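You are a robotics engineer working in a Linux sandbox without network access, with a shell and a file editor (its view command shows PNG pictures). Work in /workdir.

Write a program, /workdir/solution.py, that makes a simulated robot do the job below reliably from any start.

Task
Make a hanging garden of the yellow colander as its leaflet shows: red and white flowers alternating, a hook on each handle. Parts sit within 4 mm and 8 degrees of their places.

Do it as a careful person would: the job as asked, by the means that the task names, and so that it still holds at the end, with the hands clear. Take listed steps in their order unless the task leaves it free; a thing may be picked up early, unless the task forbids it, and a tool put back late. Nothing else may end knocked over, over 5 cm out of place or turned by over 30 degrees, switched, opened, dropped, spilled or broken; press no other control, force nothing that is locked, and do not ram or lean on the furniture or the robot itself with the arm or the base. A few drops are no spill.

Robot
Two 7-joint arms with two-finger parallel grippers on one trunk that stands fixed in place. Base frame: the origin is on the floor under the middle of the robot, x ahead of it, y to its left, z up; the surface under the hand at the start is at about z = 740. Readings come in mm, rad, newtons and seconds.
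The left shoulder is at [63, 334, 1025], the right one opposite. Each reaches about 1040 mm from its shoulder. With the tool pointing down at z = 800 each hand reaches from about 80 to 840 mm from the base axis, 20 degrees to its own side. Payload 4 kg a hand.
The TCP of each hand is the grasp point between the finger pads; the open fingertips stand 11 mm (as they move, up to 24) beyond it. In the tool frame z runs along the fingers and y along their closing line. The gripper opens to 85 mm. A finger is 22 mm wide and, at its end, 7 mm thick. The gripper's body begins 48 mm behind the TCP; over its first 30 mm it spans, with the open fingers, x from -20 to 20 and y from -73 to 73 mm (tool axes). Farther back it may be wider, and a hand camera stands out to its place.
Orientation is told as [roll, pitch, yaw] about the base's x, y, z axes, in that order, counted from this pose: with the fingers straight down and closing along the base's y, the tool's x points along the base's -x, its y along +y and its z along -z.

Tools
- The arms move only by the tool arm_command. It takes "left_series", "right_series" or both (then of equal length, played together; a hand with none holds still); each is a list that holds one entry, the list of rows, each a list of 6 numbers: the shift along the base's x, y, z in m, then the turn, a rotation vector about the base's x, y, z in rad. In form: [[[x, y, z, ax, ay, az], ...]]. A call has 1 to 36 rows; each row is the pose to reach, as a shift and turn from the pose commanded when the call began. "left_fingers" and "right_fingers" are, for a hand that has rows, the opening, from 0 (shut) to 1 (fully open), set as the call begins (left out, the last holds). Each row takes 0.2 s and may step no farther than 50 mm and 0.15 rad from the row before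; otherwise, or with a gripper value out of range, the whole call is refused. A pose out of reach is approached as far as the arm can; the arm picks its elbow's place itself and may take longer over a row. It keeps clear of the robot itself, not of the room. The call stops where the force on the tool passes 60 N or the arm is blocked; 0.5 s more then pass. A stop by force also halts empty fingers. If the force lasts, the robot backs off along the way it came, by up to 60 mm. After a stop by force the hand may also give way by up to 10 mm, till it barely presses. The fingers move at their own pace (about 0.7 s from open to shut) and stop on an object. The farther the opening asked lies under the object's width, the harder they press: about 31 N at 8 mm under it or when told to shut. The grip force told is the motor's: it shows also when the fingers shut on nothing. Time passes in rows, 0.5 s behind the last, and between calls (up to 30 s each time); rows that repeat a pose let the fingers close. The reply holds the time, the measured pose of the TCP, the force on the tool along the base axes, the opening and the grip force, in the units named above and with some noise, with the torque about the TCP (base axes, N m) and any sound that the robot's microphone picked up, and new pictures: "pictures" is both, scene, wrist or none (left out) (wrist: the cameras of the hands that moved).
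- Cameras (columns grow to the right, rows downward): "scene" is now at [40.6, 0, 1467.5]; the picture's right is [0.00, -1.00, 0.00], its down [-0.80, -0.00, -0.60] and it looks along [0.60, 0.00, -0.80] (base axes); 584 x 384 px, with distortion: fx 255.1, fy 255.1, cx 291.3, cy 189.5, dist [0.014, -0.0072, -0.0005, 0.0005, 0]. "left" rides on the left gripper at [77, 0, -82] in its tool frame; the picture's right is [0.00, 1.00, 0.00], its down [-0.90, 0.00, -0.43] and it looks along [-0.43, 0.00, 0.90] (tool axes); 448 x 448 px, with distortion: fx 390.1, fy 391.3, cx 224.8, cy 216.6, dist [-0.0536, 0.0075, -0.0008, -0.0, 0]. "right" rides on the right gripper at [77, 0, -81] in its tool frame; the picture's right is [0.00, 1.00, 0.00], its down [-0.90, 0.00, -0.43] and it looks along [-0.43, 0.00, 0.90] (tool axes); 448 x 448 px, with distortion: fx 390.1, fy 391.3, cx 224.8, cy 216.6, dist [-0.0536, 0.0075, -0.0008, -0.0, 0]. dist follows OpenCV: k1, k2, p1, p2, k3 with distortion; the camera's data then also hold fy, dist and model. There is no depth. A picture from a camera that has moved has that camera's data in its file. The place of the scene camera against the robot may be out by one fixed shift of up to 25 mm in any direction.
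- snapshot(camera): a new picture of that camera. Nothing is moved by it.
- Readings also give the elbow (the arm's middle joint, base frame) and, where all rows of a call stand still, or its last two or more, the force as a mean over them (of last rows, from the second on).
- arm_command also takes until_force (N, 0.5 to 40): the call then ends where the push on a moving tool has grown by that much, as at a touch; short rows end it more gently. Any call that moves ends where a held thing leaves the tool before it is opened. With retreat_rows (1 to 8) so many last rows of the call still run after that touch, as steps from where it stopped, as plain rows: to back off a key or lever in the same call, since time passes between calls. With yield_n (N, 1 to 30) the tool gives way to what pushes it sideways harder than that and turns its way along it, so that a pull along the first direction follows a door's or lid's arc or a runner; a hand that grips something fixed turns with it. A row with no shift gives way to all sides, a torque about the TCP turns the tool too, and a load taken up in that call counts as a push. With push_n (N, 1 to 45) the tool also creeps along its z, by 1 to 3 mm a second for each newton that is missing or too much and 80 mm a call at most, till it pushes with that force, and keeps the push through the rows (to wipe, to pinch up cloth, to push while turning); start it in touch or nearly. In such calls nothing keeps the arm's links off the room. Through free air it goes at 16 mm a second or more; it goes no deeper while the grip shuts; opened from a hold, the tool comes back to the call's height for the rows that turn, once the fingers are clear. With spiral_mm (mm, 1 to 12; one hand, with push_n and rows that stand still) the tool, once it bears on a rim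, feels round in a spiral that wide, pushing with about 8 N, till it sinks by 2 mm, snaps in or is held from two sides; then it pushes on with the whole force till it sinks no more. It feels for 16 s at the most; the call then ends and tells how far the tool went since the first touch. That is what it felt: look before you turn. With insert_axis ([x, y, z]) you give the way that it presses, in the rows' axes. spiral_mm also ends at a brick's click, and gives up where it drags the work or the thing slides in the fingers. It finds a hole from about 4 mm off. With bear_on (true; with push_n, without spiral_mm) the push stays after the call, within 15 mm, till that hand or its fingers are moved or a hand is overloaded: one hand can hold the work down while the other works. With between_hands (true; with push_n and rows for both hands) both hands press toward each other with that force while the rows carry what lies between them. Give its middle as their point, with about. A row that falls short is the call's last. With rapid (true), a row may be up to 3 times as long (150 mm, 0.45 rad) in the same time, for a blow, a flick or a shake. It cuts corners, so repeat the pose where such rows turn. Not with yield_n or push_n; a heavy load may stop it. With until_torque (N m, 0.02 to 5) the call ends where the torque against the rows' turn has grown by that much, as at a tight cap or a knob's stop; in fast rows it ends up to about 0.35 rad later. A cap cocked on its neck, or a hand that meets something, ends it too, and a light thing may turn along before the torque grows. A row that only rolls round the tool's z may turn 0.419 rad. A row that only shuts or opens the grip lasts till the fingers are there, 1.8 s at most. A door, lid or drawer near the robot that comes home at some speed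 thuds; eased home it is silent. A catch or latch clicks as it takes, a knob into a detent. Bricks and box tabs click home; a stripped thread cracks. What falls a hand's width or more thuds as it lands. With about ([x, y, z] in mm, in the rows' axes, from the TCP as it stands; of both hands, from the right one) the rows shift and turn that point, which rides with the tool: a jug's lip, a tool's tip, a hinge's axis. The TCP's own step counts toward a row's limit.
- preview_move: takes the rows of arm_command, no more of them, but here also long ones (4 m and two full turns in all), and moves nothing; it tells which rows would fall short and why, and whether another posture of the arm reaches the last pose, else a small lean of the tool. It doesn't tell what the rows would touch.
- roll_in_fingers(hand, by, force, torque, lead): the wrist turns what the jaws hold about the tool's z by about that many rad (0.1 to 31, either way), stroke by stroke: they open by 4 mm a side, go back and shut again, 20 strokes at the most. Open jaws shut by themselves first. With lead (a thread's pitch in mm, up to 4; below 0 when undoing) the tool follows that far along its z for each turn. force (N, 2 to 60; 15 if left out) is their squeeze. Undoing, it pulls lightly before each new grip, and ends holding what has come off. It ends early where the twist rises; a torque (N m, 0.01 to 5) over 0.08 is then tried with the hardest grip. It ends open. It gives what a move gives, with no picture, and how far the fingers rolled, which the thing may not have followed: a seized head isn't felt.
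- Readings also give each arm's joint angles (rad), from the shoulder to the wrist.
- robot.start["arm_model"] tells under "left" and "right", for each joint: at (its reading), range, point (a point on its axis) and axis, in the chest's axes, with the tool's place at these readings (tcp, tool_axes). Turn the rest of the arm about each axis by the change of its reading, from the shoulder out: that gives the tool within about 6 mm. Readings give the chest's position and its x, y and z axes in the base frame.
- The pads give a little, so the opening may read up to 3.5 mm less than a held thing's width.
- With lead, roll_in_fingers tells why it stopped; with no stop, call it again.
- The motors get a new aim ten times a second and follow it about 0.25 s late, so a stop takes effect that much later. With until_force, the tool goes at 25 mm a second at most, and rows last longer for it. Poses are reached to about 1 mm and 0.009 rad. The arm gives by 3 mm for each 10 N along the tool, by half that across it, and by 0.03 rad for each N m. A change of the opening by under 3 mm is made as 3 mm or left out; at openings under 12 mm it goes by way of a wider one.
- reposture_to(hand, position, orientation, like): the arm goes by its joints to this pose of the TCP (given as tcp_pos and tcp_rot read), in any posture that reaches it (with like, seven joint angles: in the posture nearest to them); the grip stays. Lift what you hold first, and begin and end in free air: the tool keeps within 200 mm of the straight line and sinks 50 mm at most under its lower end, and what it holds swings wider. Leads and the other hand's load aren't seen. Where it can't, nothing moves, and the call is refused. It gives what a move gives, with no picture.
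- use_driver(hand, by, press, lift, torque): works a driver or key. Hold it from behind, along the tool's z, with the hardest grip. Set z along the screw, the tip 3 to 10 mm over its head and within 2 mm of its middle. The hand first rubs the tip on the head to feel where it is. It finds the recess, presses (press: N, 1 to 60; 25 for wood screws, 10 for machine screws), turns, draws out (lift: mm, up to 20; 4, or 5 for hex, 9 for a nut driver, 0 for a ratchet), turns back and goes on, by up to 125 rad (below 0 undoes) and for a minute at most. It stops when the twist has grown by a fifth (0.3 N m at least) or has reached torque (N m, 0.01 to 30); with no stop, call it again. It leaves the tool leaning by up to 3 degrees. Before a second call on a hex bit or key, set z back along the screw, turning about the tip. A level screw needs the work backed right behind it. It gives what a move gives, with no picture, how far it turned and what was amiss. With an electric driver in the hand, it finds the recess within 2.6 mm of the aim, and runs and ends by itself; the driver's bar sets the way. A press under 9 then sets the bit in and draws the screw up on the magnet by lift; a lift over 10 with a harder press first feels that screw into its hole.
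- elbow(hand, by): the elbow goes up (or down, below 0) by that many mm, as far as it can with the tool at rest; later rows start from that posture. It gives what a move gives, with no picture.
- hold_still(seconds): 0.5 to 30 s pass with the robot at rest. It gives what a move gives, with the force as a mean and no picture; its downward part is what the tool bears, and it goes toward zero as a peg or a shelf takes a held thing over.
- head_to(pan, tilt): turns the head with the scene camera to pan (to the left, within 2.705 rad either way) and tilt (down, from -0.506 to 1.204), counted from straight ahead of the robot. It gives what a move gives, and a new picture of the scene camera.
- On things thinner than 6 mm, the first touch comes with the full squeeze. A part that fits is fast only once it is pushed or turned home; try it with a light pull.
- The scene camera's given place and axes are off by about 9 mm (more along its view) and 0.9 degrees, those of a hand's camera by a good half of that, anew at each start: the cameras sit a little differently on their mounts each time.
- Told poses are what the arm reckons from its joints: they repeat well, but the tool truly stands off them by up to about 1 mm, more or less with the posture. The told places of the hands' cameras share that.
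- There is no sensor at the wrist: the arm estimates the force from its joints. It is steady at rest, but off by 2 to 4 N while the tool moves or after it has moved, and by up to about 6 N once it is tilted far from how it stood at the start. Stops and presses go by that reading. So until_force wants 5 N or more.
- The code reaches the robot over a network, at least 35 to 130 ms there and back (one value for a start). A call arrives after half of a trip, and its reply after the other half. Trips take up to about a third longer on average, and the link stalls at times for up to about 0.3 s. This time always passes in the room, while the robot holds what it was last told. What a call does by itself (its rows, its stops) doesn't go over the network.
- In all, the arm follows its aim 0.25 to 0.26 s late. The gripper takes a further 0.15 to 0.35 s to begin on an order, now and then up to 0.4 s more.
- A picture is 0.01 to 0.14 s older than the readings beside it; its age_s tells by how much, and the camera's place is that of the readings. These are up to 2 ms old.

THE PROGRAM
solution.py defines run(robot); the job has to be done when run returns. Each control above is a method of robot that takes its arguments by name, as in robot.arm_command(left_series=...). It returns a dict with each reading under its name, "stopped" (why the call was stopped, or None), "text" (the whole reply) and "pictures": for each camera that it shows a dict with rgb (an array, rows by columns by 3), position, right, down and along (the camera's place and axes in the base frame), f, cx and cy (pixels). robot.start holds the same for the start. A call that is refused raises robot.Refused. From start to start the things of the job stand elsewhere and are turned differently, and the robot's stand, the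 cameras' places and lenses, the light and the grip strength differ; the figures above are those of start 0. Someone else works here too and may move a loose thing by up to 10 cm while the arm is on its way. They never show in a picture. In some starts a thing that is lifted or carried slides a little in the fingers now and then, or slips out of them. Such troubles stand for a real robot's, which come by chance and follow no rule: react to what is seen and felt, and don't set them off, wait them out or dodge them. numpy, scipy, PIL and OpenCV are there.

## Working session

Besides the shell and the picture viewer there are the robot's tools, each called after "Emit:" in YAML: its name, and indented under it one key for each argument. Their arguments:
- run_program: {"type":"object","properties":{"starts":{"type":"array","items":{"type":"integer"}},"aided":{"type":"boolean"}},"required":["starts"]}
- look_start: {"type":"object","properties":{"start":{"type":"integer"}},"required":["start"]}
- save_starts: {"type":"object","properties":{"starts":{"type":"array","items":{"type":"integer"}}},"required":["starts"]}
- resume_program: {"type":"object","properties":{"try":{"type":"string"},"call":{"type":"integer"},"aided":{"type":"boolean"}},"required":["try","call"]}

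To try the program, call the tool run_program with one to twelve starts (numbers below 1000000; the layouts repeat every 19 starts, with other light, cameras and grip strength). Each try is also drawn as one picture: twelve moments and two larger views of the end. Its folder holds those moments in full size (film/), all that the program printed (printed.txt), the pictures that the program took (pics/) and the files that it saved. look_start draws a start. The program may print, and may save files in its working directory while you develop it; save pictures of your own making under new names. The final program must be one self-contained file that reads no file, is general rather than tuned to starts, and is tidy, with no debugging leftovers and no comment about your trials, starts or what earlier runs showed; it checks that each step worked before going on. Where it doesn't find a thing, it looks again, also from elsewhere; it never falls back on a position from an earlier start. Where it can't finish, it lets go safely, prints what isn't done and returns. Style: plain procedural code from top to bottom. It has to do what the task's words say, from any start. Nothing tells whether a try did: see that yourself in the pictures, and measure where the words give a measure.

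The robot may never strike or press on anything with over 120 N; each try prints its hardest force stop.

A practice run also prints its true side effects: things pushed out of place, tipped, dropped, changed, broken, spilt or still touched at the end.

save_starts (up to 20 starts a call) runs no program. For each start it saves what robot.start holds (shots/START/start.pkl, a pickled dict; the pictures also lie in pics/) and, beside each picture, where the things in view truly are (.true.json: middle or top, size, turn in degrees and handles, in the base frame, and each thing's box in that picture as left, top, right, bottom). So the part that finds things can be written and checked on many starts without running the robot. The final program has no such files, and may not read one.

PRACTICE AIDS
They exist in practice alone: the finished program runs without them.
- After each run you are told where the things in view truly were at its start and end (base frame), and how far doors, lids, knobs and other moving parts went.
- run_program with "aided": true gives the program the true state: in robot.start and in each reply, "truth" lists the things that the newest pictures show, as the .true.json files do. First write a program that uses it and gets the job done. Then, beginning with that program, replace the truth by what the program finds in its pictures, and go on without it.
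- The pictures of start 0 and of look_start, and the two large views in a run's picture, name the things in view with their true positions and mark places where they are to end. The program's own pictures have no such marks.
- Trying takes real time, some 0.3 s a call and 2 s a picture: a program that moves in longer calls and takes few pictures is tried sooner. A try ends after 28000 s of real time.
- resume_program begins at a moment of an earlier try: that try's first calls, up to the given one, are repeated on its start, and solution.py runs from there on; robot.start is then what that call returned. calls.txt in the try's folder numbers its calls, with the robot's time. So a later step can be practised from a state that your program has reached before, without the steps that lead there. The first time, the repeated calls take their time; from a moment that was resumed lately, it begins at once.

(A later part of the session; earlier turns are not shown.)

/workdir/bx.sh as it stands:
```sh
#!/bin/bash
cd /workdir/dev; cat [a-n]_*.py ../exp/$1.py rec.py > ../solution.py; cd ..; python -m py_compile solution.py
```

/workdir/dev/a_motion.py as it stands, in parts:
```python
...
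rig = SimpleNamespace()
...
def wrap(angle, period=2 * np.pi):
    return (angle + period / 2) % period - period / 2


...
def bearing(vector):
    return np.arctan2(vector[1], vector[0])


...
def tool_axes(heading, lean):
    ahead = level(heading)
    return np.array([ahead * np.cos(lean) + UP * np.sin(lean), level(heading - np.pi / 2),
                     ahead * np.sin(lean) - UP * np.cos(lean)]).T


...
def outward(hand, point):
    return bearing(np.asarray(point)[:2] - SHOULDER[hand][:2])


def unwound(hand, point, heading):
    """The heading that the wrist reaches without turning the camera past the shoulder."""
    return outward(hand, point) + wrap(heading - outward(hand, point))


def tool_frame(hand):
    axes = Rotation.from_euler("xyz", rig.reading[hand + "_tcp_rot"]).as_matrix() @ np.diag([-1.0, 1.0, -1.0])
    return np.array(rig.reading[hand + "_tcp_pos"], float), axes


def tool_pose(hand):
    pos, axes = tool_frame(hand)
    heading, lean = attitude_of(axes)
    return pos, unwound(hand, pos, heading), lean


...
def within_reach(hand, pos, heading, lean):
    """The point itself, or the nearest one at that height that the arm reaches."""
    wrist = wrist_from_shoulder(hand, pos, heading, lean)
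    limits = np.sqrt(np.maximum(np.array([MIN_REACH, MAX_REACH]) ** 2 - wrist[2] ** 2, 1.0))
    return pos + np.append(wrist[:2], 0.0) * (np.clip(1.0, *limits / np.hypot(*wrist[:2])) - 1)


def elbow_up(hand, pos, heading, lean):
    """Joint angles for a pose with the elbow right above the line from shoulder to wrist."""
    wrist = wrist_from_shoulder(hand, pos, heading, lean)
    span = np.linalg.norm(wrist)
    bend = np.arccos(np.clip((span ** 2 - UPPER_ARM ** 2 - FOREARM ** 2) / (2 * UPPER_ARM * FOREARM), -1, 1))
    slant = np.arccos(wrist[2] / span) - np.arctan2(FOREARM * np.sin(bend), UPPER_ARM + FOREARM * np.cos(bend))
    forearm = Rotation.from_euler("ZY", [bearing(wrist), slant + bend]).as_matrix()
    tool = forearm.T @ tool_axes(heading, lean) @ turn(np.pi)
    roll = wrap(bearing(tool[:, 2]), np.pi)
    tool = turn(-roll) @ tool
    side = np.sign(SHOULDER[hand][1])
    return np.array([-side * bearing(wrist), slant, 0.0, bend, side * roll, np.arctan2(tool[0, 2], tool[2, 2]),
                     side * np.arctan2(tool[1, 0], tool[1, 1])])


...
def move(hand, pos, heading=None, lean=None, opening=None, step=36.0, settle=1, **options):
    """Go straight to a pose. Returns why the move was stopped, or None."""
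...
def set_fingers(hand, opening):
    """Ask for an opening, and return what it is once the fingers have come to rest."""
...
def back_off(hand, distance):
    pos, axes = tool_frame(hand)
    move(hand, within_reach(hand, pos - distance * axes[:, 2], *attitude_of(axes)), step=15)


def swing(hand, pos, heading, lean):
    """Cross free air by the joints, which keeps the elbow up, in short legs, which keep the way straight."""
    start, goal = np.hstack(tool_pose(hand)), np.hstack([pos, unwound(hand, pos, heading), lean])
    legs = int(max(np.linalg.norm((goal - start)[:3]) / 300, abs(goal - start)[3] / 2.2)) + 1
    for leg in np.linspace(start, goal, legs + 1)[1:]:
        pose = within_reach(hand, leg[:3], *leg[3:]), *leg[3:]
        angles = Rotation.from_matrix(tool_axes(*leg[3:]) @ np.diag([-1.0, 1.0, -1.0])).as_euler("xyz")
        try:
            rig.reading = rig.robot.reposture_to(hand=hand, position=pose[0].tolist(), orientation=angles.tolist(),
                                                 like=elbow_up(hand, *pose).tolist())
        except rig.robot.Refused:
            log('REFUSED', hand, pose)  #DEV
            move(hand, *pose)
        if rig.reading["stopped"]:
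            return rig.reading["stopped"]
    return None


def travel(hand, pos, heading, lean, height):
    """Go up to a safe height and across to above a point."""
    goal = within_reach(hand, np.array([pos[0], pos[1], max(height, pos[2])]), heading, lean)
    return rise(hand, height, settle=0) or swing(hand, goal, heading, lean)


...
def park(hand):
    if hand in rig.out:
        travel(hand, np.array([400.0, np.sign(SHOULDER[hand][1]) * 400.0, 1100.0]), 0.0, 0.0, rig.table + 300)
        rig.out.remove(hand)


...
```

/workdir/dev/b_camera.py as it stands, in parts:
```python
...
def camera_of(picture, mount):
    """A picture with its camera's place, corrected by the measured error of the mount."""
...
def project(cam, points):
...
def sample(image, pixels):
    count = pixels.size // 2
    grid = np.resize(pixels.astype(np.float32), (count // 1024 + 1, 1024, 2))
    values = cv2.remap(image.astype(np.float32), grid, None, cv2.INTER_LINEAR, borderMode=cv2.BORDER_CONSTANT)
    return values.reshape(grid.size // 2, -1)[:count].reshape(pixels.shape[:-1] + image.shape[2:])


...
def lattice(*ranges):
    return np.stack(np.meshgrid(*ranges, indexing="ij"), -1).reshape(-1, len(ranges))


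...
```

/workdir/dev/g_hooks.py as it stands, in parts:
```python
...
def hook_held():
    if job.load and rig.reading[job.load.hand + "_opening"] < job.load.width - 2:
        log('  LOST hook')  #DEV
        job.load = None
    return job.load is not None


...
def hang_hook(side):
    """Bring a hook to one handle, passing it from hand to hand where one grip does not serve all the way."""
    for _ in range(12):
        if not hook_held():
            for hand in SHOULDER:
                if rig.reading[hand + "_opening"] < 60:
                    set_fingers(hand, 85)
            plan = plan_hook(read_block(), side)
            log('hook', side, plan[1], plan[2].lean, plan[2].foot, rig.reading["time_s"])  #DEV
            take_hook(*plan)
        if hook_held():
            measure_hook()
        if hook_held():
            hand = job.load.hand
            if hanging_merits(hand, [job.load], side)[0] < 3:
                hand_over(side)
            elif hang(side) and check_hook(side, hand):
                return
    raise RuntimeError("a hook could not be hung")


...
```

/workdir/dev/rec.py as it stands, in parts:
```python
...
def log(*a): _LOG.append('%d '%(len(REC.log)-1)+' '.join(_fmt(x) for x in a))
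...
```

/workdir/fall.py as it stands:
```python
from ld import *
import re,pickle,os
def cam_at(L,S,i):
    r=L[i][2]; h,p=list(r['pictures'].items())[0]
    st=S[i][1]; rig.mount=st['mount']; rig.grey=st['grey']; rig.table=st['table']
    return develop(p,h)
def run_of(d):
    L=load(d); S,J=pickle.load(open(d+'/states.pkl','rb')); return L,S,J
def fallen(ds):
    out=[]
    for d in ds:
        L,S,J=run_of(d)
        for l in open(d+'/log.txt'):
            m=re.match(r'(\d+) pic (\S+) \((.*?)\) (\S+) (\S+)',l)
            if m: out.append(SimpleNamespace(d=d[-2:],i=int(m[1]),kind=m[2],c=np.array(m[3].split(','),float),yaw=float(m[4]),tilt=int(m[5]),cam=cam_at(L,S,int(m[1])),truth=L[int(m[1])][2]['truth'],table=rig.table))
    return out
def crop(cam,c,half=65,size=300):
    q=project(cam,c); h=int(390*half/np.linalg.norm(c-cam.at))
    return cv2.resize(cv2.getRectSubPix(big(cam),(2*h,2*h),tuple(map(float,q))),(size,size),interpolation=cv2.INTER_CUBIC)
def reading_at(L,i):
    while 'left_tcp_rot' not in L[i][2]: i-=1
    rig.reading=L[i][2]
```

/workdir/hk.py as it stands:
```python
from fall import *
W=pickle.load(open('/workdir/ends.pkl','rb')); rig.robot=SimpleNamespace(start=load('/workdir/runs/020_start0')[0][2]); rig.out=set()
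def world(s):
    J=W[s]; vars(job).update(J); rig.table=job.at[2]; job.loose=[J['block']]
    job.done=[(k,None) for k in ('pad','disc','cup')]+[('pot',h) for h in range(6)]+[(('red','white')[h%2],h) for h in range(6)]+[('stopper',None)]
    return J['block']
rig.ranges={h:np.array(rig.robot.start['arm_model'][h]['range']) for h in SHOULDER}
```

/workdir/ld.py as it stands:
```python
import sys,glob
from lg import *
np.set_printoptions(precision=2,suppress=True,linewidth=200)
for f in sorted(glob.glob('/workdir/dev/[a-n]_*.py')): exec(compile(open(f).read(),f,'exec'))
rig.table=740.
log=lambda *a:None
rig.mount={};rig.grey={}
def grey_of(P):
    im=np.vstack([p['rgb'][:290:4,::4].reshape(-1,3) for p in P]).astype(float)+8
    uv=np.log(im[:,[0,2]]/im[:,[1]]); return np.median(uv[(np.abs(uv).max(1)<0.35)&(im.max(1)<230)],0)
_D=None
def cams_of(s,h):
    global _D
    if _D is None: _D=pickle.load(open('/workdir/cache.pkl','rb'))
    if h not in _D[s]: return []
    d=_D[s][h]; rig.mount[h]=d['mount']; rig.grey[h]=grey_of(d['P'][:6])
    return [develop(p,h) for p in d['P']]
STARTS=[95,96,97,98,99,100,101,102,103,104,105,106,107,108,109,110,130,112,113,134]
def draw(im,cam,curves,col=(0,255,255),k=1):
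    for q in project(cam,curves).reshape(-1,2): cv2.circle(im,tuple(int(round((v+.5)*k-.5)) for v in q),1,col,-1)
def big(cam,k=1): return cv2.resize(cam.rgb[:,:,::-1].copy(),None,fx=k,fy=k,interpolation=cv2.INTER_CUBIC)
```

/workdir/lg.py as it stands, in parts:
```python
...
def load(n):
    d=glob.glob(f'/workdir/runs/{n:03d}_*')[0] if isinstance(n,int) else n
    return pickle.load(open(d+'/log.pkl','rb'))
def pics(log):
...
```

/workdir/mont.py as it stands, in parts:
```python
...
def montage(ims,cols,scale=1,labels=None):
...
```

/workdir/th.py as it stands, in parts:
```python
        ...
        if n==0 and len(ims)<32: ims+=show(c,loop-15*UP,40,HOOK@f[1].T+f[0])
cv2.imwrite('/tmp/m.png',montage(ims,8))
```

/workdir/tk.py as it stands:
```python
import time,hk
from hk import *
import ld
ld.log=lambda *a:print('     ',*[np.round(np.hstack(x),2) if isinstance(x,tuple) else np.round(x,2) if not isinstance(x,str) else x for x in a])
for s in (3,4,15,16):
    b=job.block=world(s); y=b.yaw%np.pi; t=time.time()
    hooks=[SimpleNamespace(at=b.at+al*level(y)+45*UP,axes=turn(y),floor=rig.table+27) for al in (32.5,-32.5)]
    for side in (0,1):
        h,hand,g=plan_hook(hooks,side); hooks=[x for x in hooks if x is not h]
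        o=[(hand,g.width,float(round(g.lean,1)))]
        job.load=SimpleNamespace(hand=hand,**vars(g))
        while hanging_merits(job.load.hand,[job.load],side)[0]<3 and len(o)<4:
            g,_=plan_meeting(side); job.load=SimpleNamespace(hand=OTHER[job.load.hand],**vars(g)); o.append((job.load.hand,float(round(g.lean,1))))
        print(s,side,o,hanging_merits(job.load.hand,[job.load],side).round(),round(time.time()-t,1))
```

```bash
cd /workdir; python - <<'E'
from fall import *
L=load('runs/023_start16')
for i in (23,24,25,36,37,38,39,43,44,45,47,48): 
    n,k,r=L[i]; print(i,n,{a:b for a,b in k.items() if 'series' not in a}); print('    ',[l[:420] for l in r['text'].split('\n') if not re.match(r'(left|right|chest|head|time|truth)',l)][:3], r.get('right_tcp_pos'),r.get('right_joint angles'),r.get('left_tcp_pos'),r.get('left_joint angles'))
E
sed -n 23,27p runs/023_start16/calls.txt; tail -n +555 runs/023_start16/calls.txt | head -8 | cut -c1-300
```

```text
23 arm_command {}
     [] [813.6, -125.0, 972.9] [0.147, 0.817, -0.031, 1.705, 0.377, -0.696, -0.197] [399.8, 399.7, 1100.3] [-0.197, 0.082, 0.009, 1.599, 0.0, 1.461, 0.206]
24 reposture_to {'hand': 'right', 'position': [646.8, -54.49134507095128, 1066.6969439145848], 'orientation': [4.440892098500626e-16, 1.2475147385937104, -2.143614768424566], 'like': [0.06742832891146847, 0.5203356539746461, 0.0, 1.8484198225947737, 1.3337021125200574, -0.8983348768450267, -0.7976445494796357]}
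     [] [646.7, -53.7, 1066.0] [0.038, 0.524, -0.042, 1.848, 1.335, -0.88, -0.784] [399.8, 399.6, 1100.3] [-0.197, 0.082, 0.009, 1.599, 0.0, 1.461, 0.206]
25 arm_command {}
     [] [480.1, 15.4, 1161.1] [0.051, 0.361, -0.112, 1.691, 1.881, -1.258, -1.171] [399.7, 399.7, 1100.3] [-0.197, 0.082, 0.009, 1.599, 0.0, 1.461, 0.206]
36 arm_command {'left_fingers': 0.25882352941176473}
     [] [480.0, 16.4, 1085.7] [0.045, 0.463, -0.126, 1.819, 1.812, -1.182, -0.932] [400.0, 399.9, 1100.0] [-0.141, 0.08, 0.07, 1.6, -0.003, 1.461, 0.213]
37 arm_command {}
     [] [480.0, 16.4, 1085.7] [0.045, 0.463, -0.126, 1.819, 1.812, -1.182, -0.932] [400.0, 399.9, 1100.0] [-0.141, 0.08, 0.07, 1.6, -0.003, 1.461, 0.213]
38 arm_command {}
     [] [479.0, 15.1, 1080.8] [1.136, 0.929, 1.581, 0.873, 2.096, -2.049, -3.06] [400.0, 399.9, 1100.0] [-0.141, 0.08, 0.07, 1.6, -0.003, 1.461, 0.213]
39 arm_command {}
     [] [479.0, 14.4, 1080.8] [1.14, 0.927, 1.583, 0.88, 2.098, -2.046, -3.054] [400.0, 399.7, 1099.9] [-0.141, 0.08, 0.07, 1.6, -0.003, 1.461, 0.213]
43 reposture_to {'hand': 'left', 'position': [442.6887819961081, 217.17641746732102, 1150.4687289209064], 'orientation': [-1.1102230246251565e-16, -0.041647112499999084, 1.5700000000000003], 'like': [0.31739365187721186, 0.21378098334225426, 0.0, 1.2822652284007137, 0.03972875874096715, 1.6584505448038391, 1.2574220070586073]}
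     [] [477.8, 12.1, 1079.0] [1.138, 0.929, 1.581, 0.888, 2.1, -2.047, -3.054] [442.5, 217.1, 1150.1] [0.295, 0.215, -0.028, 1.283, 0.045, 1.658, 1.253]
44 arm_command {}
     [] [477.7, 12.3, 1079.0] [1.138, 0.929, 1.581, 0.888, 2.1, -2.047, -3.056] [464.9, 122.3, 1176.6] [0.387, 0.353, -0.209, 1.018, 0.134, 1.761, 1.834]
45 arm_command {}
     [] [477.7, 12.3, 1079.0] [1.138, 0.929, 1.581, 0.888, 2.1, -2.047, -3.056] [464.8, 122.6, 1176.9] [0.387, 0.351, -0.209, 1.018, 0.134, 1.761, 1.833]
47 arm_command {}
     [] [477.7, 12.3, 1079.0] [1.138, 0.929, 1.581, 0.888, 2.1, -2.047, -3.056] [464.8, 122.5, 1176.8] [0.387, 0.351, -0.209, 1.018, 0.134, 1.761, 1.833]
48 arm_command {'until_force': 8}
     [] [477.7, 12.3, 1079.0] [1.138, 0.929, 1.581, 0.888, 2.1, -2.047, -3.056] [464.8, 121.5, 1176.9] [0.389, 0.353, -0.209, 1.016, 0.134, 1.763, 1.831]
23 55.4 s arm_command
24 55.5 s snapshot
25 56.8 s arm_command
26 60.5 s reposture_to
27 61.8 s arm_command
555 884.8 s arm_command
556 885.9 s arm_command
557 887.5 s arm_command
558 888.3 s arm_command
559 895.7 s reposture_to
560 897.5 s arm_command
561 897.6 s snapshot
562 899.7 s arm_command
```

View /workdir/runs/023_start16/film.png

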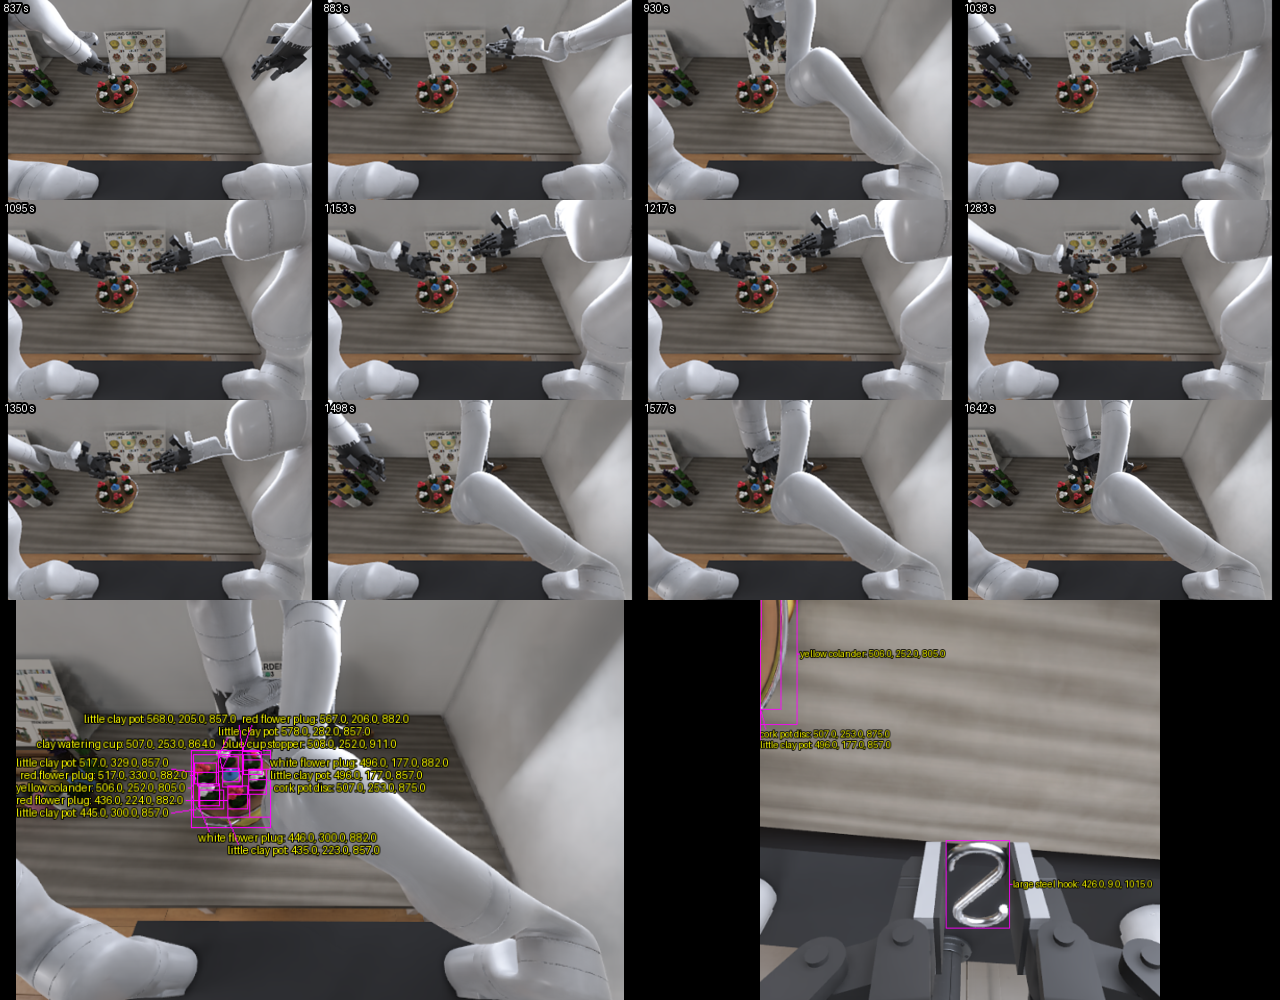

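```bash
cd /workdir; python - <<'E'
from fall import *
L=load('runs/023_start16')
for i in (38,44,45,48): 
    n,k,r=L[i]; print(i,n,r['stopped'],repr(r['text'][:260]),'...',repr(r['text'][-200:])); print([k for k in r if not re.match('left|right',k)])
E
grep -n -i "refus" runs/023_start16/calls.txt | head -3
```

```text
38 arm_command None 'time_s: 917.5\nleft_tcp_pos: [400.0, 399.9, 1100.0]\nleft_tcp_rot: [-0.002, 0.0, 3.14]\nleft_contact_force: [-1.7, 0.5, 0.7]\nleft_moment: [0.0, -0.31, -0.09]\nleft_opening: 22.3\nleft_gripper_force: 0.0\nleft_joint angles: [-0.141, 0.08, 0.07, 1.6, -0.003, 1.461, 0.' ... "105 rad)\nright joints allow a turn about the tool's z of: [0.0, -6.283]\nchest position: [0.1, -0.1, 1024.9]\nchest axes: [[1.0, 0.0, 0.0], [0.0, 1.0, 0.0], [0.0, 0.0, 1.0]]\nhead pan, tilt: [0.0, 0.949]"
['stopped', 'text', 'time_s', 'chest position', 'chest axes', 'head pan, tilt', 'truth', 'pictures']
44 arm_command None 'time_s: 927.4\nleft_tcp_pos: [464.9, 122.3, 1176.6]\nleft_tcp_rot: [0.0, -0.061, 0.751]\nleft_contact_force: [-1.2, 1.5, 1.3]\nleft_moment: [-0.23, -0.11, -0.06]\nleft_opening: 22.3\nleft_gripper_force: 0.2\nleft_joint angles: [0.387, 0.353, -0.209, 1.018, 0.134, 1.7' ... "8, 1272.0]\nleft joints allow a turn about the tool's z of: [1.396, 0.0]\nchest position: [0.1, -0.1, 1024.9]\nchest axes: [[1.0, 0.0, 0.0], [0.0, 1.0, 0.0], [0.0, 0.0, 1.0]]\nhead pan, tilt: [0.0, 0.949]"
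['stopped', 'text', 'time_s', 'chest position', 'chest axes', 'head pan, tilt', 'truth', 'pictures']
45 arm_command None 'time_s: 928.3\nleft_tcp_pos: [464.8, 122.6, 1176.9]\nleft_tcp_rot: [-0.002, -0.061, 0.752]\nleft_contact_force: [-1.2, 1.5, 1.5]\nleft_moment: [-0.21, -0.1, -0.06]\nleft_opening: 22.3\nleft_gripper_force: 0.0\nleft_joint angles: [0.387, 0.351, -0.209, 1.018, 0.134, 1' ... "8, 1272.0]\nleft joints allow a turn about the tool's z of: [1.396, 0.0]\nchest position: [0.1, -0.1, 1024.9]\nchest axes: [[1.0, 0.0, 0.0], [0.0, 1.0, 0.0], [0.0, 0.0, 1.0]]\nhead pan, tilt: [0.0, 0.949]"
['stopped', 'text', 'time_s', 'chest position', 'chest axes', 'head pan, tilt', 'truth', 'pictures']
48 arm_command None 'time_s: 930.7\nleft_tcp_pos: [464.8, 121.5, 1176.9]\nleft_tcp_rot: [-0.002, -0.063, 0.752]\nleft_contact_force: [-1.8, 2.8, 1.6]\nleft_moment: [-0.44, -0.19, -0.01]\nleft_opening: 22.3\nleft_gripper_force: 0.0\nleft_joint angles: [0.389, 0.353, -0.209, 1.016, 0.134, ' ... "8, 1272.0]\nleft joints allow a turn about the tool's z of: [1.396, 0.0]\nchest position: [0.1, -0.1, 1024.9]\nchest axes: [[1.0, 0.0, 0.0], [0.0, 1.0, 0.0], [0.0, 0.0, 1.0]]\nhead pan, tilt: [0.0, 0.949]"
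['stopped', 'text', 'time_s', 'chest position', 'chest axes', 'head pan, tilt', 'truth', 'pictures']
```

```bash
cd /workdir; python - <<'E'
from fall import *
L=load('runs/023_start16')
print(L[44][2]['text'])
E
```

```text
time_s: 927.4
left_tcp_pos: [464.9, 122.3, 1176.6]
left_tcp_rot: [0.0, -0.061, 0.751]
left_contact_force: [-1.2, 1.5, 1.3]
left_moment: [-0.23, -0.11, -0.06]
left_opening: 22.3
left_gripper_force: 0.2
left_joint angles: [0.387, 0.353, -0.209, 1.018, 0.134, 1.761, 1.834]
left_elbow: [195.1, 280.8, 1419.8]
left hand out of reach, approached as far as the arm can: row 9 (row 9: the arm would meet the other arm; short by 15.0 mm and 0.122 rad)
right_tcp_pos: [477.7, 12.3, 1079.0]
right_tcp_rot: [0.0, -0.082, -2.918]
right_contact_force: [-0.2, -1.9, -0.9]
right_moment: [0.17, 0.17, 0.03]
right_opening: 22.9
right_gripper_force: 21.2
right_joint angles: [1.138, 0.929, 1.581, 0.888, 2.1, -2.047, -3.056]
right_elbow: [214.2, -25.8, 1272.0]
left joints allow a turn about the tool's z of: [1.396, 0.0]
chest position: [0.1, -0.1, 1024.9]
chest axes: [[1.0, 0.0, 0.0], [0.0, 1.0, 0.0], [0.0, 0.0, 1.0]]
head pan, tilt: [0.0, 0.949]
```

```bash
cd /workdir; cat > exp/e6.py <<'E'
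def run(robot):
    rig.robot, rig.reading, rig.out = robot, robot.start, {"left", "right"}
    rig.table = 740.0
    park("left"); park("right")
    set_fingers("right",4); set_fingers("left",22)
    P=np.array([480.,0,1100])
    def test(name,att,off):
        z=tool_axes(*att)[:,2]; goal=P+off
        swing("left",goal-190*z,*att)
        move("left",goal,*att,step=8)
        t=[l for l in rig.reading["text"].split("\n") if "reach" in l]
        print(name,"short",(tool_frame("left")[0]-goal).round(),"tcp gap",np.linalg.norm(tool_frame("left")[0]-tool_frame("right")[0]).round(),[x[-70:] for x in t],rig.reading["stopped"])
        back_off("left",150); rig.out.add("left"); park("left")
    swing("right",P,np.pi/2,np.pi/2); print(rig.reading["right_joint angles"])
    test("facing",(-np.pi/2,np.pi/2),np.array([0,72,-31]))
    test("facing cam down",(np.pi/2,-np.pi/2),np.array([0,72,-31]))
    test("V",(-np.pi/2,1.0),np.array([0,70,20]))
    test("above",(0,0),np.array([15,23,51]))
    set_fingers("right",24)
    test("above open",(0,0.3),np.array([0,23,51]))
E
./bx.sh e6
```

```text
(no output)
```

Emit:
run_program:
  starts: [0]

```text
start 0: the program ran to its end; ended at 136 s after 42 calls; force stops 0; side effects: none; picture: runs/024_start0/film.png
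truly, at the start (base frame, mm): yellow colander middle [560.0, 19.0, 805.0], turned -88.0 degrees; blue cup stopper middle [830.0, 306.0, 756.0], turned 171.0 degrees; cork pot disc middle [450.0, 331.0, 751.0], turned 163.0 degrees; clay watering cup middle [900.0, 300.0, 780.0], turned 84.0 degrees; round drain pad middle [749.0, 377.0, 750.0], turned -85.0 degrees; white flower plug middle [687.0, -425.0, 788.0], turned -122.0 degrees; red flower plug middle [356.0, -322.0, 788.0], turned -10.0 degrees; little clay pot middle [471.0, -536.0, 767.0], turned -153.0 degrees; white flower plug middle [493.0, -325.0, 788.0], turned -171.0 degrees; little clay pot middle [586.0, -457.0, 767.0], turned 167.0 degrees; red flower plug middle [524.0, -229.0, 788.0], turned -61.0 degrees; little clay pot middle [601.0, -273.0, 767.0], turned -90.0 degrees; large steel hook middle [748.0, -278.0, 770.0], turned -72.0 degrees; little clay pot middle [628.0, -188.0, 767.0], turned 120.0 degrees; red flower plug middle [747.0, -12.0, 788.0], turned 85.0 degrees; little clay pot middle [574.0, -369.0, 767.0], turned 85.0 degrees
truly, at the end (base frame, mm): yellow colander middle [560.0, 19.0, 805.0], turned -88.0 degrees; blue cup stopper middle [830.0, 306.0, 756.0], turned 171.0 degrees; cork pot disc middle [450.0, 331.0, 751.0], turned 163.0 degrees; clay watering cup middle [900.0, 300.0, 780.0], turned 84.0 degrees; round drain pad middle [749.0, 377.0, 750.0], turned -85.0 degrees; white flower plug middle [687.0, -425.0, 788.0], turned -122.0 degrees; red flower plug middle [356.0, -322.0, 788.0], turned -10.0 degrees; little clay pot middle [471.0, -536.0, 767.0], turned -153.0 degrees; white flower plug middle [493.0, -325.0, 788.0], turned -171.0 degrees; little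 clay pot middle [586.0, -457.0, 767.0], turned 167.0 degrees; red flower plug middle [524.0, -229.0, 788.0], turned -61.0 degrees; little clay pot middle [601.0, -273.0, 767.0], turned -90.0 degrees; little clay pot middle [628.0, -188.0, 767.0], turned 120.0 degrees; red flower plug middle [747.0, -12.0, 788.0], turned 85.0 degrees; little clay pot middle [574.0, -369.0, 767.0], turned 85.0 degrees; little clay pot middle [402.0, -178.0, 767.0], turned 92.0 degrees
solution.py:1504: UserWarning: Gimbal lock detected. Setting third angle to zero since it is not possible to uniquely determine all angles.
  try: _run(REC)
[0.014, 0.635, -0.045, 1.934, 1.539, -1.52, -0.574]
solution.py:1463: UserWarning: Gimbal lock detected. Setting third angle to zero since it is not possible to uniquely determine all angles.
  test("facing",(-np.pi/2,np.pi/2),np.array([0,72,-31]))
facing short [-0.  0.  0.] tcp gap 78.0 [] None
solution.py:1464: UserWarning: Gimbal lock detected. Setting third angle to zero since it is not possible to uniquely determine all angles.
  test("facing cam down",(np.pi/2,-np.pi/2),np.array([0,72,-31]))
facing cam down short [ 1. -0.  0.] tcp gap 78.0 [] None
V short [ 1. -0.  1.] tcp gap 73.0 [] None
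above short [ 0. -0. -0.] tcp gap 58.0 [] None
above open short [-0.  0.  1.] tcp gap 57.0 [] None
```

```bash
cd /workdir; python - <<'E'
p='/workdir/dev/a_motion.py'; s=open(p).read()
s=s.replace('''    roll = wrap(bearing(tool[:, 2]), np.pi)
''','''    roll = bearing(tool[:, 2])
    if abs(roll) > np.pi / 2 + 0.8 * np.hypot(*tool[:2, 2]):
        roll = wrap(roll, np.pi)
''')
a=s.index('def swing'); b=s.index('def travel')
s=s[:a]+'''def swing(hand, pos, heading, lean):
    """Cross free air by the joints, which keeps the elbow up, in short legs, which keep the way straight."""
    start, goal = np.hstack(tool_pose(hand)), np.hstack([pos, unwound(hand, pos, heading), lean])
    if min(abs(start[4]), abs(lean)) > 0.95 and abs(goal - start)[3] > 0.5:
        between = (start + goal)[:3] / 2
        return swing(hand, between, outward(hand, between), 0.2) or swing(hand, pos, heading, lean)
    legs = int(max(np.linalg.norm((goal - start)[:3]) / 300, abs(goal - start)[3] / 2.2, abs(goal - start)[4] / 0.9)) + 1
    for leg in np.linspace(start, goal, legs + 1)[1:]:
        pose = within_reach(hand, leg[:3], *leg[3:]), *leg[3:]
        try:
            rig.reading = rig.robot.reposture_to(hand=hand, position=pose[0].tolist(), like=elbow_up(hand, *pose).tolist(),
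                                                 orientation=[0.0, float(leg[4]), float(wrap(leg[3] + np.pi))])
        except rig.robot.Refused:
            log('REFUSED', hand, pose, rig.reading[hand + "_joint angles"], elbow_up(hand, *pose), __import__('sys').exc_info()[1])  #DEV
            move(hand, *pose)
        if rig.reading["stopped"]:
            return rig.reading["stopped"]
    return None


'''+s[b:]
open(p,'w').write(s)
p='/workdir/dev/g_hooks.py'; s=open(p).read()
s=s.replace("    for _ in range(12):\n        if not hook_held():","    for _ in range(5):\n        if not hook_held():")
open(p,'w').write(s)
E
python tk.py | cut -c1-140; ./bx.sh e5
```

```text
      hand over 1.73 0.0 [15.5   0.   21.02] [ 497.03 -112.12 1060.16   -1.92    1.64] [ 473.2  -177.59 1096.18   -1.92   -1.5 ]
3 0 [('right', 4, 0.0), ('left', 0.0)] [23.] 0.2
3 1 [('right', 4, 0.0)] [24.] 0.4
      hand over 2.02 -0.0 [-15.5    0.    21.02] [ 497.29  -33.57 1095.99   -1.92    1.54] [ 472.97 -100.39 1062.9     1.22    1.6 ]
4 0 [('right', 4, 0.0), ('left', -0.0)] [25.] 0.2
4 1 [('right', 4, 0.1)] [24.] 0.3
      hand over 0.47 0.1 [-15.5    0.    21.02] [ 413.32  210.23 1132.17   -0.      0.1 ] [ 400.    190.85 1075.74   -1.57   -1.8 ]
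15 0 [('right', 24, 1.3), ('left', 0.1)] [25.] 0.2
      hand over 0.11 -0.2 [15.5   0.   21.02] [ 407.44  199.63 1133.39    2.09   -0.2 ] [ 385.1   199.45 1075.74   -2.62   -1.8 ]
15 1 [('right', 24, 1.3), ('left', -0.2)] [24.] 0.5
      hand over 0.46 0.0 [15.5   0.   21.02] [ 495.5    34.61 1040.07   -3.14    0.  ] [480.    15.28 985.08  -1.57  -1.8 ]
16 0 [('right', 24, 1.3), ('left', 0.0)] [26.] 0.2
      hand over 0.46 -0.0 [-15.5    0.    21.02] [ 495.5    34.61 1040.07   -0.     -0.  ] [480.    15.28 985.08  -1.57  -1.8 ]
16 1 [('right', 24, 1.3), ('left', -0.0)] [26.] 0.3
```

Emit:
resume_program:
  try: "020_start16"
  call: 530
  aided: true

```text
start 16: the program ran to its end; ended at 1253 s after 208 calls; force stops 0; side effects: none; picture: runs/025_start16/film.png
truly, at the start (base frame, mm): yellow colander middle [506.0, 252.0, 805.0], turned -8.0 degrees; blue cup stopper middle [720.0, 427.0, 756.0], turned -107.0 degrees; cork pot disc middle [546.0, 545.0, 751.0], turned 89.0 degrees; clay watering cup middle [717.0, 258.0, 780.0], turned 64.0 degrees; round drain pad middle [714.0, 350.0, 750.0], turned 95.0 degrees; white flower plug middle [639.0, -340.0, 788.0], turned 14.0 degrees; red flower plug middle [582.0, -97.0, 788.0], turned 0.0 degrees; little clay pot middle [511.0, -178.0, 767.0], turned -139.0 degrees; white flower plug middle [744.0, -388.0, 788.0], turned -175.0 degrees; little clay pot middle [550.0, 6.0, 767.0], turned -78.0 degrees; red flower plug middle [736.0, -193.0, 788.0], turned 103.0 degrees; little clay pot middle [709.0, -51.0, 767.0], turned -110.0 degrees; large steel hook middle [831.0, -120.0, 770.0], turned -66.0 degrees; little clay pot middle [619.0, -171.0, 767.0], turned 168.0 degrees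; red flower plug middle [439.0, -62.0, 788.0], turned -140.0 degrees; little clay pot middle [700.0, 33.0, 767.0], turned 80.0 degrees
truly, at the end (base frame, mm): yellow colander middle [506.0, 252.0, 805.0], turned -8.0 degrees; blue cup stopper middle [508.0, 252.0, 911.0], turned -127.0 degrees; cork pot disc middle [507.0, 253.0, 875.0], turned 52.0 degrees; clay watering cup middle [507.0, 253.0, 864.0], turned 64.0 degrees; white flower plug middle [446.0, 300.0, 882.0], turned 25.0 degrees; red flower plug middle [435.0, 224.0, 882.0], turned 22.0 degrees; little clay pot middle [496.0, 177.0, 857.0], turned -109.0 degrees; white flower plug middle [495.0, 177.0, 882.0], turned -94.0 degrees; little clay pot middle [578.0, 282.0, 857.0], turned -48.0 degrees; red flower plug middle [517.0, 329.0, 882.0], turned 133.0 degrees; little clay pot middle [435.0, 223.0, 857.0], turned -50.0 degrees; large steel hook middle [370.0, 272.0, 845.0], turned -8.0 degrees; little clay pot middle [445.0, 300.0, 857.0], turned -173.0 degrees; red flower plug middle [567.0, 206.0, 882.0], turned -91.0 degrees; little clay pot middle [568.0, 205.0, 857.0], turned 50.0 degrees; little clay pot middle [517.0, 329.0, 857.0], turned 63.0 degrees
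```

```bash
cd /workdir; cut -c1-330 runs/025_start16/log.txt | head -50
```

```text
6   block right 1.30 ((kind, block), (at, [843.3 -148.1 739.1]), (yaw, 1.99), (score, 0.50))
6   slot [0.4 -2.4 29.9] -0.03 (0.58, 0.40) T[1.0 -1.6 -41.1] yaw -66 tilt 3
6   slot [-1.1 0.2 29.9] -0.06 (0.66, 0.45) T[-25.5 57.7 -41.1] yaw -66 tilt 3
6 hook 0 right 1.30 [0.0 0.0 17.7] 853.20
10   close [-1.3 -1.1 0.0] 0.32
15   lift [-0.5 0.2 -0.2] None
17   hook grip 22.90
32   shown [1.5 -0.0 1.0] [-0.0 4.1 -0.0] (0.49, 0.31) T[0.4 2.3 0.9] yaw 1 tilt 9
33 hand over 0.46 0.00 [15.5 0.0 21.0] ([491.9 34.6 1131.0], -3.14, -0.07) ([478.5 15.3 1076.1], -1.57, -1.80)
39 REFUSED right ([472.8 11.7 1079.2], -0.06, -0.46) (0.69, 0.41, 0.00, 1.25, -0.00, 1.28, 0.01) [0.5 0.9 0.0 0.4 -0.3 2.2 -0.8] it found no way there; nothing moved
41 REFUSED right ([478.5 15.3 1076.1], -1.57, -1.80) (0.21, 0.88, -0.04, 0.96, -0.95, 1.89, -1.09) [0.1 0.9 0.0 2.0 -1.7 1.8 -0.3] it found no way there; nothing moved
51   met [0.4 0.3 0.2] [-0.1 0.5 -0.5] None
53   hook grip 4.10
53   both (-0.20, 1.50, 0.30) (1.10, -1.50, -0.40)
59 STOP reposture_to stopped (right hand): the arm was blocked (forearm on something outside); the commanded pose is now the measured one
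70   shown [2.4 0.0 -1.6] [0.0 -2.3 -0.0] (0.27, 0.26) T[2.6 -0.1 -2.6] yaw 0 tilt 166
73 STOP reposture_to stopped (right hand): the arm was blocked; the commanded pose is now the measured one
78   garden [-0.2 -0.4] 0.54 0.07
78   handle [-0.4 -0.9 0.0] 0.55 T[-0.2 0.4 0.9] yaw -8 tilt 0
80   handle [0.2 0.1 0.0] 0.60 T[-0.4 0.3 0.9] yaw -8 tilt 0
83   in None (0.00, 0.90, 0.20)
84   in None (-1.50, 1.10, 0.60)
85   in None (-0.60, 0.70, 2.40)
86   in None (-1.50, 0.10, 1.10)
92   handle [0.0 0.4 0.0] 0.61 T[-0.4 -0.1 0.9] yaw -8 tilt 0
92   hung [0.0 -0.5 0.0] 0.58 T[-1.2 0.5 -0.8] yaw -8 tilt 174
100   side [0.0 1.0 0.0] 0.39 T[-1.2 0.5 -0.8] yaw -8 tilt 174
107   block right 1.30 ((kind, block), (at, [843.3 -148.6 739.1]), (yaw, 1.98), (score, 0.57))
107   slot [-20.4 3.4 20.5] -0.81 (0.23, 0.17) T[-460.2 390.8 33.9] yaw -8 tilt 174
107   slot [-0.6 -0.2 30.0] -0.05 (0.69, 0.48) T[-486.3 450.4 33.9] yaw -8 tilt 174
107 hook 1 right 1.30 [0.0 0.0 17.7] 1065.10
112   close [-0.8 -1.4 0.0] 0.40
117   lift [0.1 0.3 0.0] None
119   hook grip 22.90
134   shown [1.4 0.0 4.2] [-0.0 -1.1 -0.0] (0.23, 0.15) T none
135 hand over 0.46 -0.00 [-15.5 0.0 21.0] ([495.5 34.2 1040.1], -0.00, -0.00) ([480.0 14.9 985.1], -1.57, -1.80)
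143 REFUSED right ([480.0 14.9 985.1], -1.57, -1.80) (0.22, 0.95, -0.02, 1.06, -0.92, 1.80, -0.93) [0.1 1.1 0.0 1.9 -1.7 1.8 -0.2] it found no way there; nothing moved
150   met [-0.1 0.3 -0.8] [0.1 -0.1 -0.1] None
152   hook grip 4.10
152   both (-0.30, -1.90, 2.00) (0.20, 1.50, -1.80)
158 STOP reposture_to stopped (right hand): the arm was blocked; the commanded pose is now the measured one
168   shown [-0.4 0.0 -1.8] [0.0 -1.9 -0.0] (0.66, 0.43) T[-113.0 240.2 -219.7] yaw -8 tilt 174
171 STOP reposture_to stopped (right hand): the arm was blocked; the commanded pose is now the measured one
176   garden [-4.7 -1.8] -1.12 0.07
176   handle [-1.3 -0.6 0.0] 0.32 T[0.9 0.5 0.9] yaw -8 tilt 0
180   handle [0.2 -0.3 0.0] 0.10 T[0.7 0.9 0.9] yaw -8 tilt 0
184   in None (-0.50, 0.60, 0.80)
185   in None (-0.20, 0.30, 1.70)
186   in None (0.40, 1.10, 0.80)
187   in None (1.00, 0.90, 1.80)
```

```bash
cd /workdir; python - <<'E'
from fall import *
L=load('runs/025_start16')
for i in list(range(33,44))+list(range(56,65))+[72,73,74,75]+[157,158,159,170,171,172]: 
    n,k,r=L[i]
    if 'right_tcp_pos' in r and (k.get('hand')=='right' or 'right_series' in k): print(i,n[:4],np.round(k.get('position',[])),np.round(k.get('like',[]),1),'->',np.round(r['right_tcp_pos']),np.round(r['right_joint angles'],1),np.round(r['right_elbow']),(r['stopped'] or '')[22:70])
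E
```

```text
38 repo [ 480.   16. 1083.] [ 0.5  0.2  0.   1.8 -0.7  0.7  1.1] -> [ 480.   16. 1084.] [ 0.5  0.2  0.   1.8 -0.7  0.7  1.1] [ 135. -297. 1438.] 
39 repo [ 480.   16. 1081.] [ 0.7  0.4  0.   1.2 -0.   1.3  0. ] -> [ 479.   15. 1081.] [ 0.7  0.4  0.   1.2 -0.   1.3  0. ] [ 193. -228. 1411.] 
40 arm_ [] [] -> [ 474.   11. 1080.] [ 0.5  0.9 -0.5  0.5  0.1  2.1 -0.7] [ 349. -191. 1297.] 
41 repo [ 479.   15. 1078.] [ 0.2  0.9  0.   1.  -1.   1.9 -1.1] -> [ 479.   15. 1078.] [ 0.2  0.9 -0.   1.  -0.9  1.9 -1.1] [ 377. -268. 1294.] 
42 arm_ [] [] -> [ 478.   15. 1076.] [-0.   0.9 -0.2  1.9 -1.7  1.6 -0.3] [ 381. -348. 1296.] 
43 arm_ [] [] -> [ 479.   16. 1077.] [-0.   0.9 -0.2  2.  -1.7  1.6 -0.3] [ 380. -347. 1298.] 
56 arm_ [] [] -> [ 478.  -53. 1060.] [-0.2  0.9 -0.1  2.  -1.5  1.7 -0.3] [ 384. -385. 1288.] 
57 repo [ 452. -168. 1073.] [-0.2  0.7  0.   1.4 -0.9  1.9 -0.8] -> [ 452. -169. 1073.] [-0.2  0.7 -0.   1.4 -0.9  1.9 -0.8] [ 329. -381. 1345.] 
58 repo [ 426. -284. 1087.] [-0.1  0.5  0.   1.2 -0.3  2.  -0.5] -> [ 426. -285. 1087.] [-0.1  0.5  0.   1.2 -0.3  2.  -0.5] [ 267. -352. 1391.] 
59 repo [ 400. -400. 1100.] [-0.2  0.1  0.   1.6 -0.   1.5  0.2] -> [ 409. -365. 1092.] [-0.2  0.2 -0.   1.5 -0.1  1.6  0. ] [ 143. -352. 1437.] the arm was blocked (forearm on something outsid
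63 arm_ [] [] -> [ 409. -366. 1092.] [-0.2  0.2 -0.   1.5 -0.1  1.6  0. ] [ 144. -352. 1437.] 
64 arm_ [] [] -> [ 409. -366. 1092.] [-0.2  0.2 -0.   1.5 -0.1  1.6  0. ] [ 144. -352. 1437.] 
72 repo [ 440. -264. 1089.] [-0.3 -0.1  0.   2.1 -0.8  1.   1.5] -> [ 439. -265. 1089.] [-0.3 -0.1  0.1  2.1 -0.8  1.   1.5] [  18. -324. 1443.] 
73 repo [ 400. -400. 1100.] [-0.2  0.1  0.   1.6 -0.   1.5  0.2] -> [ 407. -333. 1081.] [-0.3  0.  -0.   1.8 -0.3  1.3  0.7] [  66. -337. 1445.] the arm was blocked; the commanded pose is now t
157 repo [ 440. -227. 1070.] [-0.1  0.7  0.   1.2 -0.6  2.  -0.7] -> [ 440. -227. 1070.] [-0.1  0.7  0.   1.2 -0.6  2.  -0.7] [ 314. -367. 1358.] 
158 repo [ 400. -400. 1100.] [-0.2  0.1  0.   1.6 -0.   1.5  0.2] -> [ 409. -360. 1083.] [-0.2  0.2 -0.   1.5 -0.1  1.6  0. ] [ 143. -353. 1437.] the arm was blocked; the commanded pose is now t
170 repo [ 440. -265. 1090.] [-0.3 -0.1  0.   2.1 -0.8  1.   1.5] -> [ 440. -265. 1090.] [-0.3 -0.1  0.   2.1 -0.8  1.   1.5] [  19. -324. 1444.] 
171 repo [ 400. -400. 1100.] [-0.2  0.1  0.   1.6 -0.   1.5  0.2] -> [ 408. -332. 1082.] [-0.3  0.  -0.   1.8 -0.3  1.3  0.7] [  66. -337. 1445.] the arm was blocked; the commanded pose is now t
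```

View /workdir/runs/025_start16/film.png

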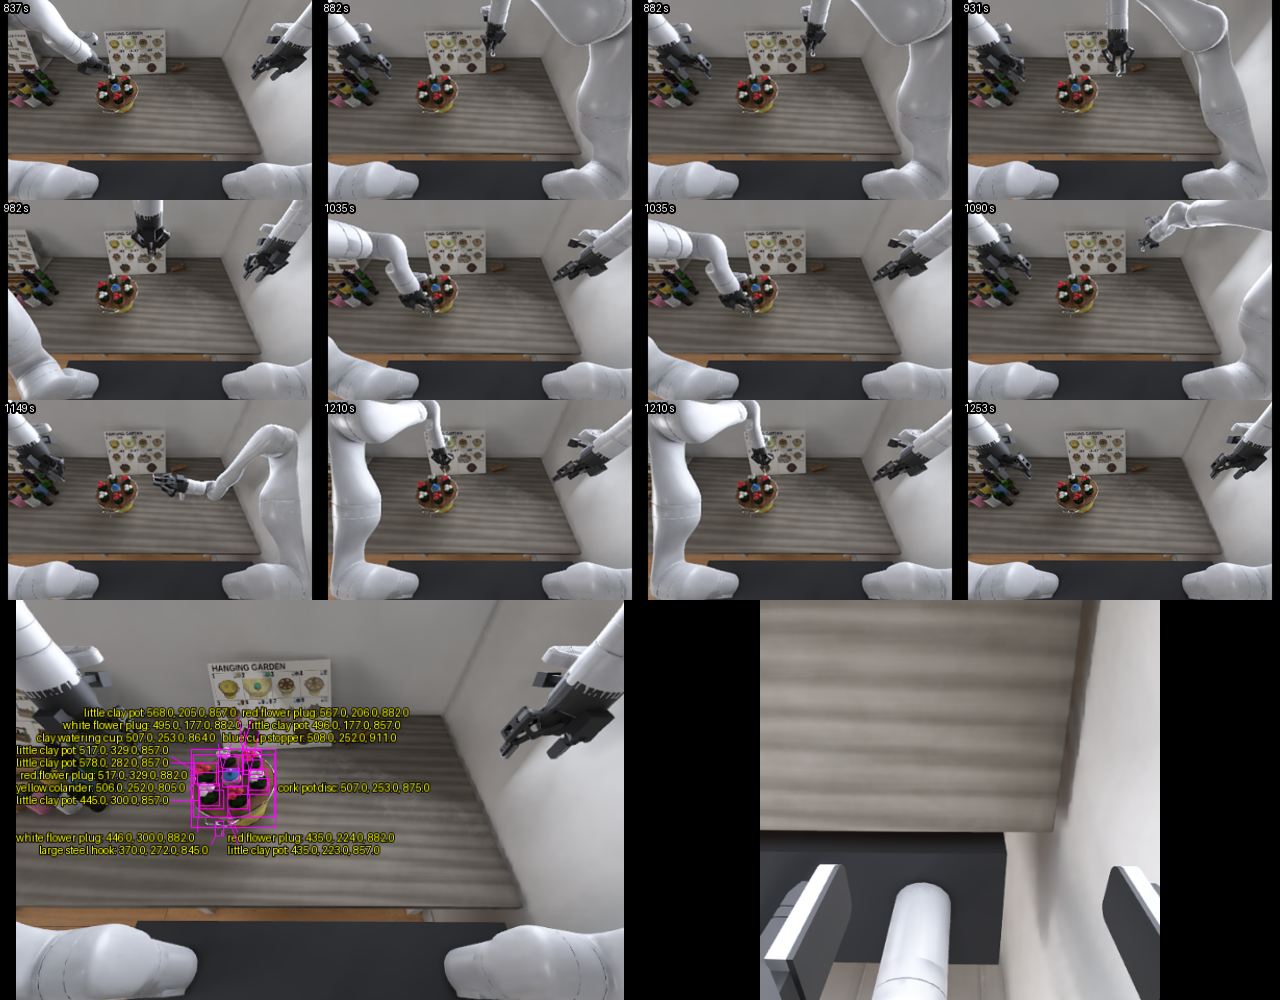

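```bash
cd /workdir; python - <<'E'
from hk import *
import glob
ims=[]
for s in range(19):
    d=[x for x in glob.glob('runs/0*_start*') if int(x.split('start')[1])%19==s and os.path.exists(x+'/log.pkl') and int(x[5:8]) in range(11,21)][-1]
    L=load(d); p=L[0][2]['pictures']['scene']; c=camera_of(p,np.zeros(6))
    xs=np.arange(200,1100,4.); ys=np.arange(-300,-1100,-4.)
    G=lattice(xs[::-1],ys,[740]).reshape(len(xs),len(ys),3); im=sample(c.rgb,project(c,G)).astype(np.uint8)[...,::-1].copy()
    J=W[s]; cv2.line(im,(int((-300-J['wall'])/4),0),(int((-300-J['wall'])/4),30),(0,0,255),1)
    for y in range(-400,-1100,-100): cv2.line(im,((-300-y)//4,215),((-300-y)//4,225),(0,255,255),1)
    cv2.putText(im,'%d'%s,(150,20),0,.6,(0,0,255),2); ims.append(im)
cv2.imwrite('/tmp/m.png',montage(ims,7))
E
```

```text
(no output)
```

View /tmp/m.png

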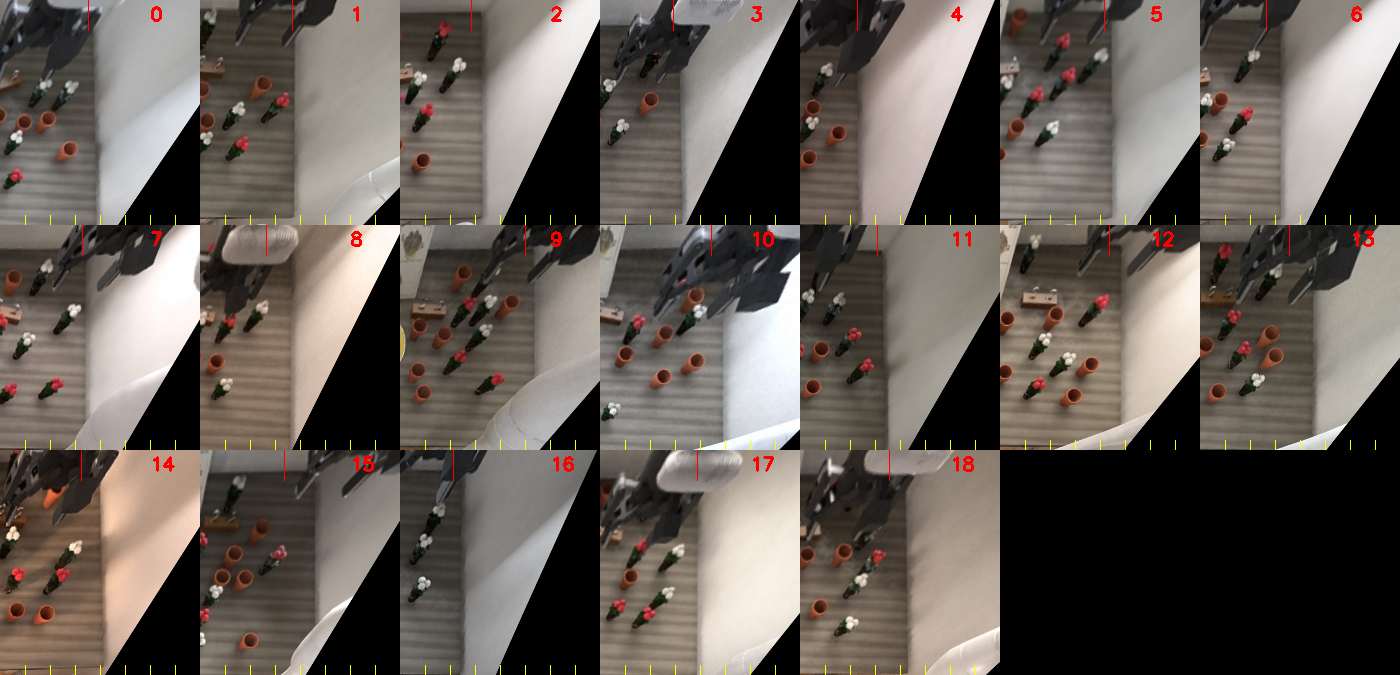

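```bash
cd /workdir; cat > exp/e6.py <<'E'
def run(robot):
    rig.robot, rig.reading, rig.out = robot, robot.start, {"left", "right"}
    rig.table = 740.0
    for hand,y in (("left",150),("right",-150)):
        swing(hand,np.array([420.,y,950]),0,0.6)
    for pan,tilt in ((-1.1,0.1),(0,0.0),(1.1,0.1)): robot.head_to(pan=pan,tilt=tilt)
E
./bx.sh e6
```

```text
(no output)
```

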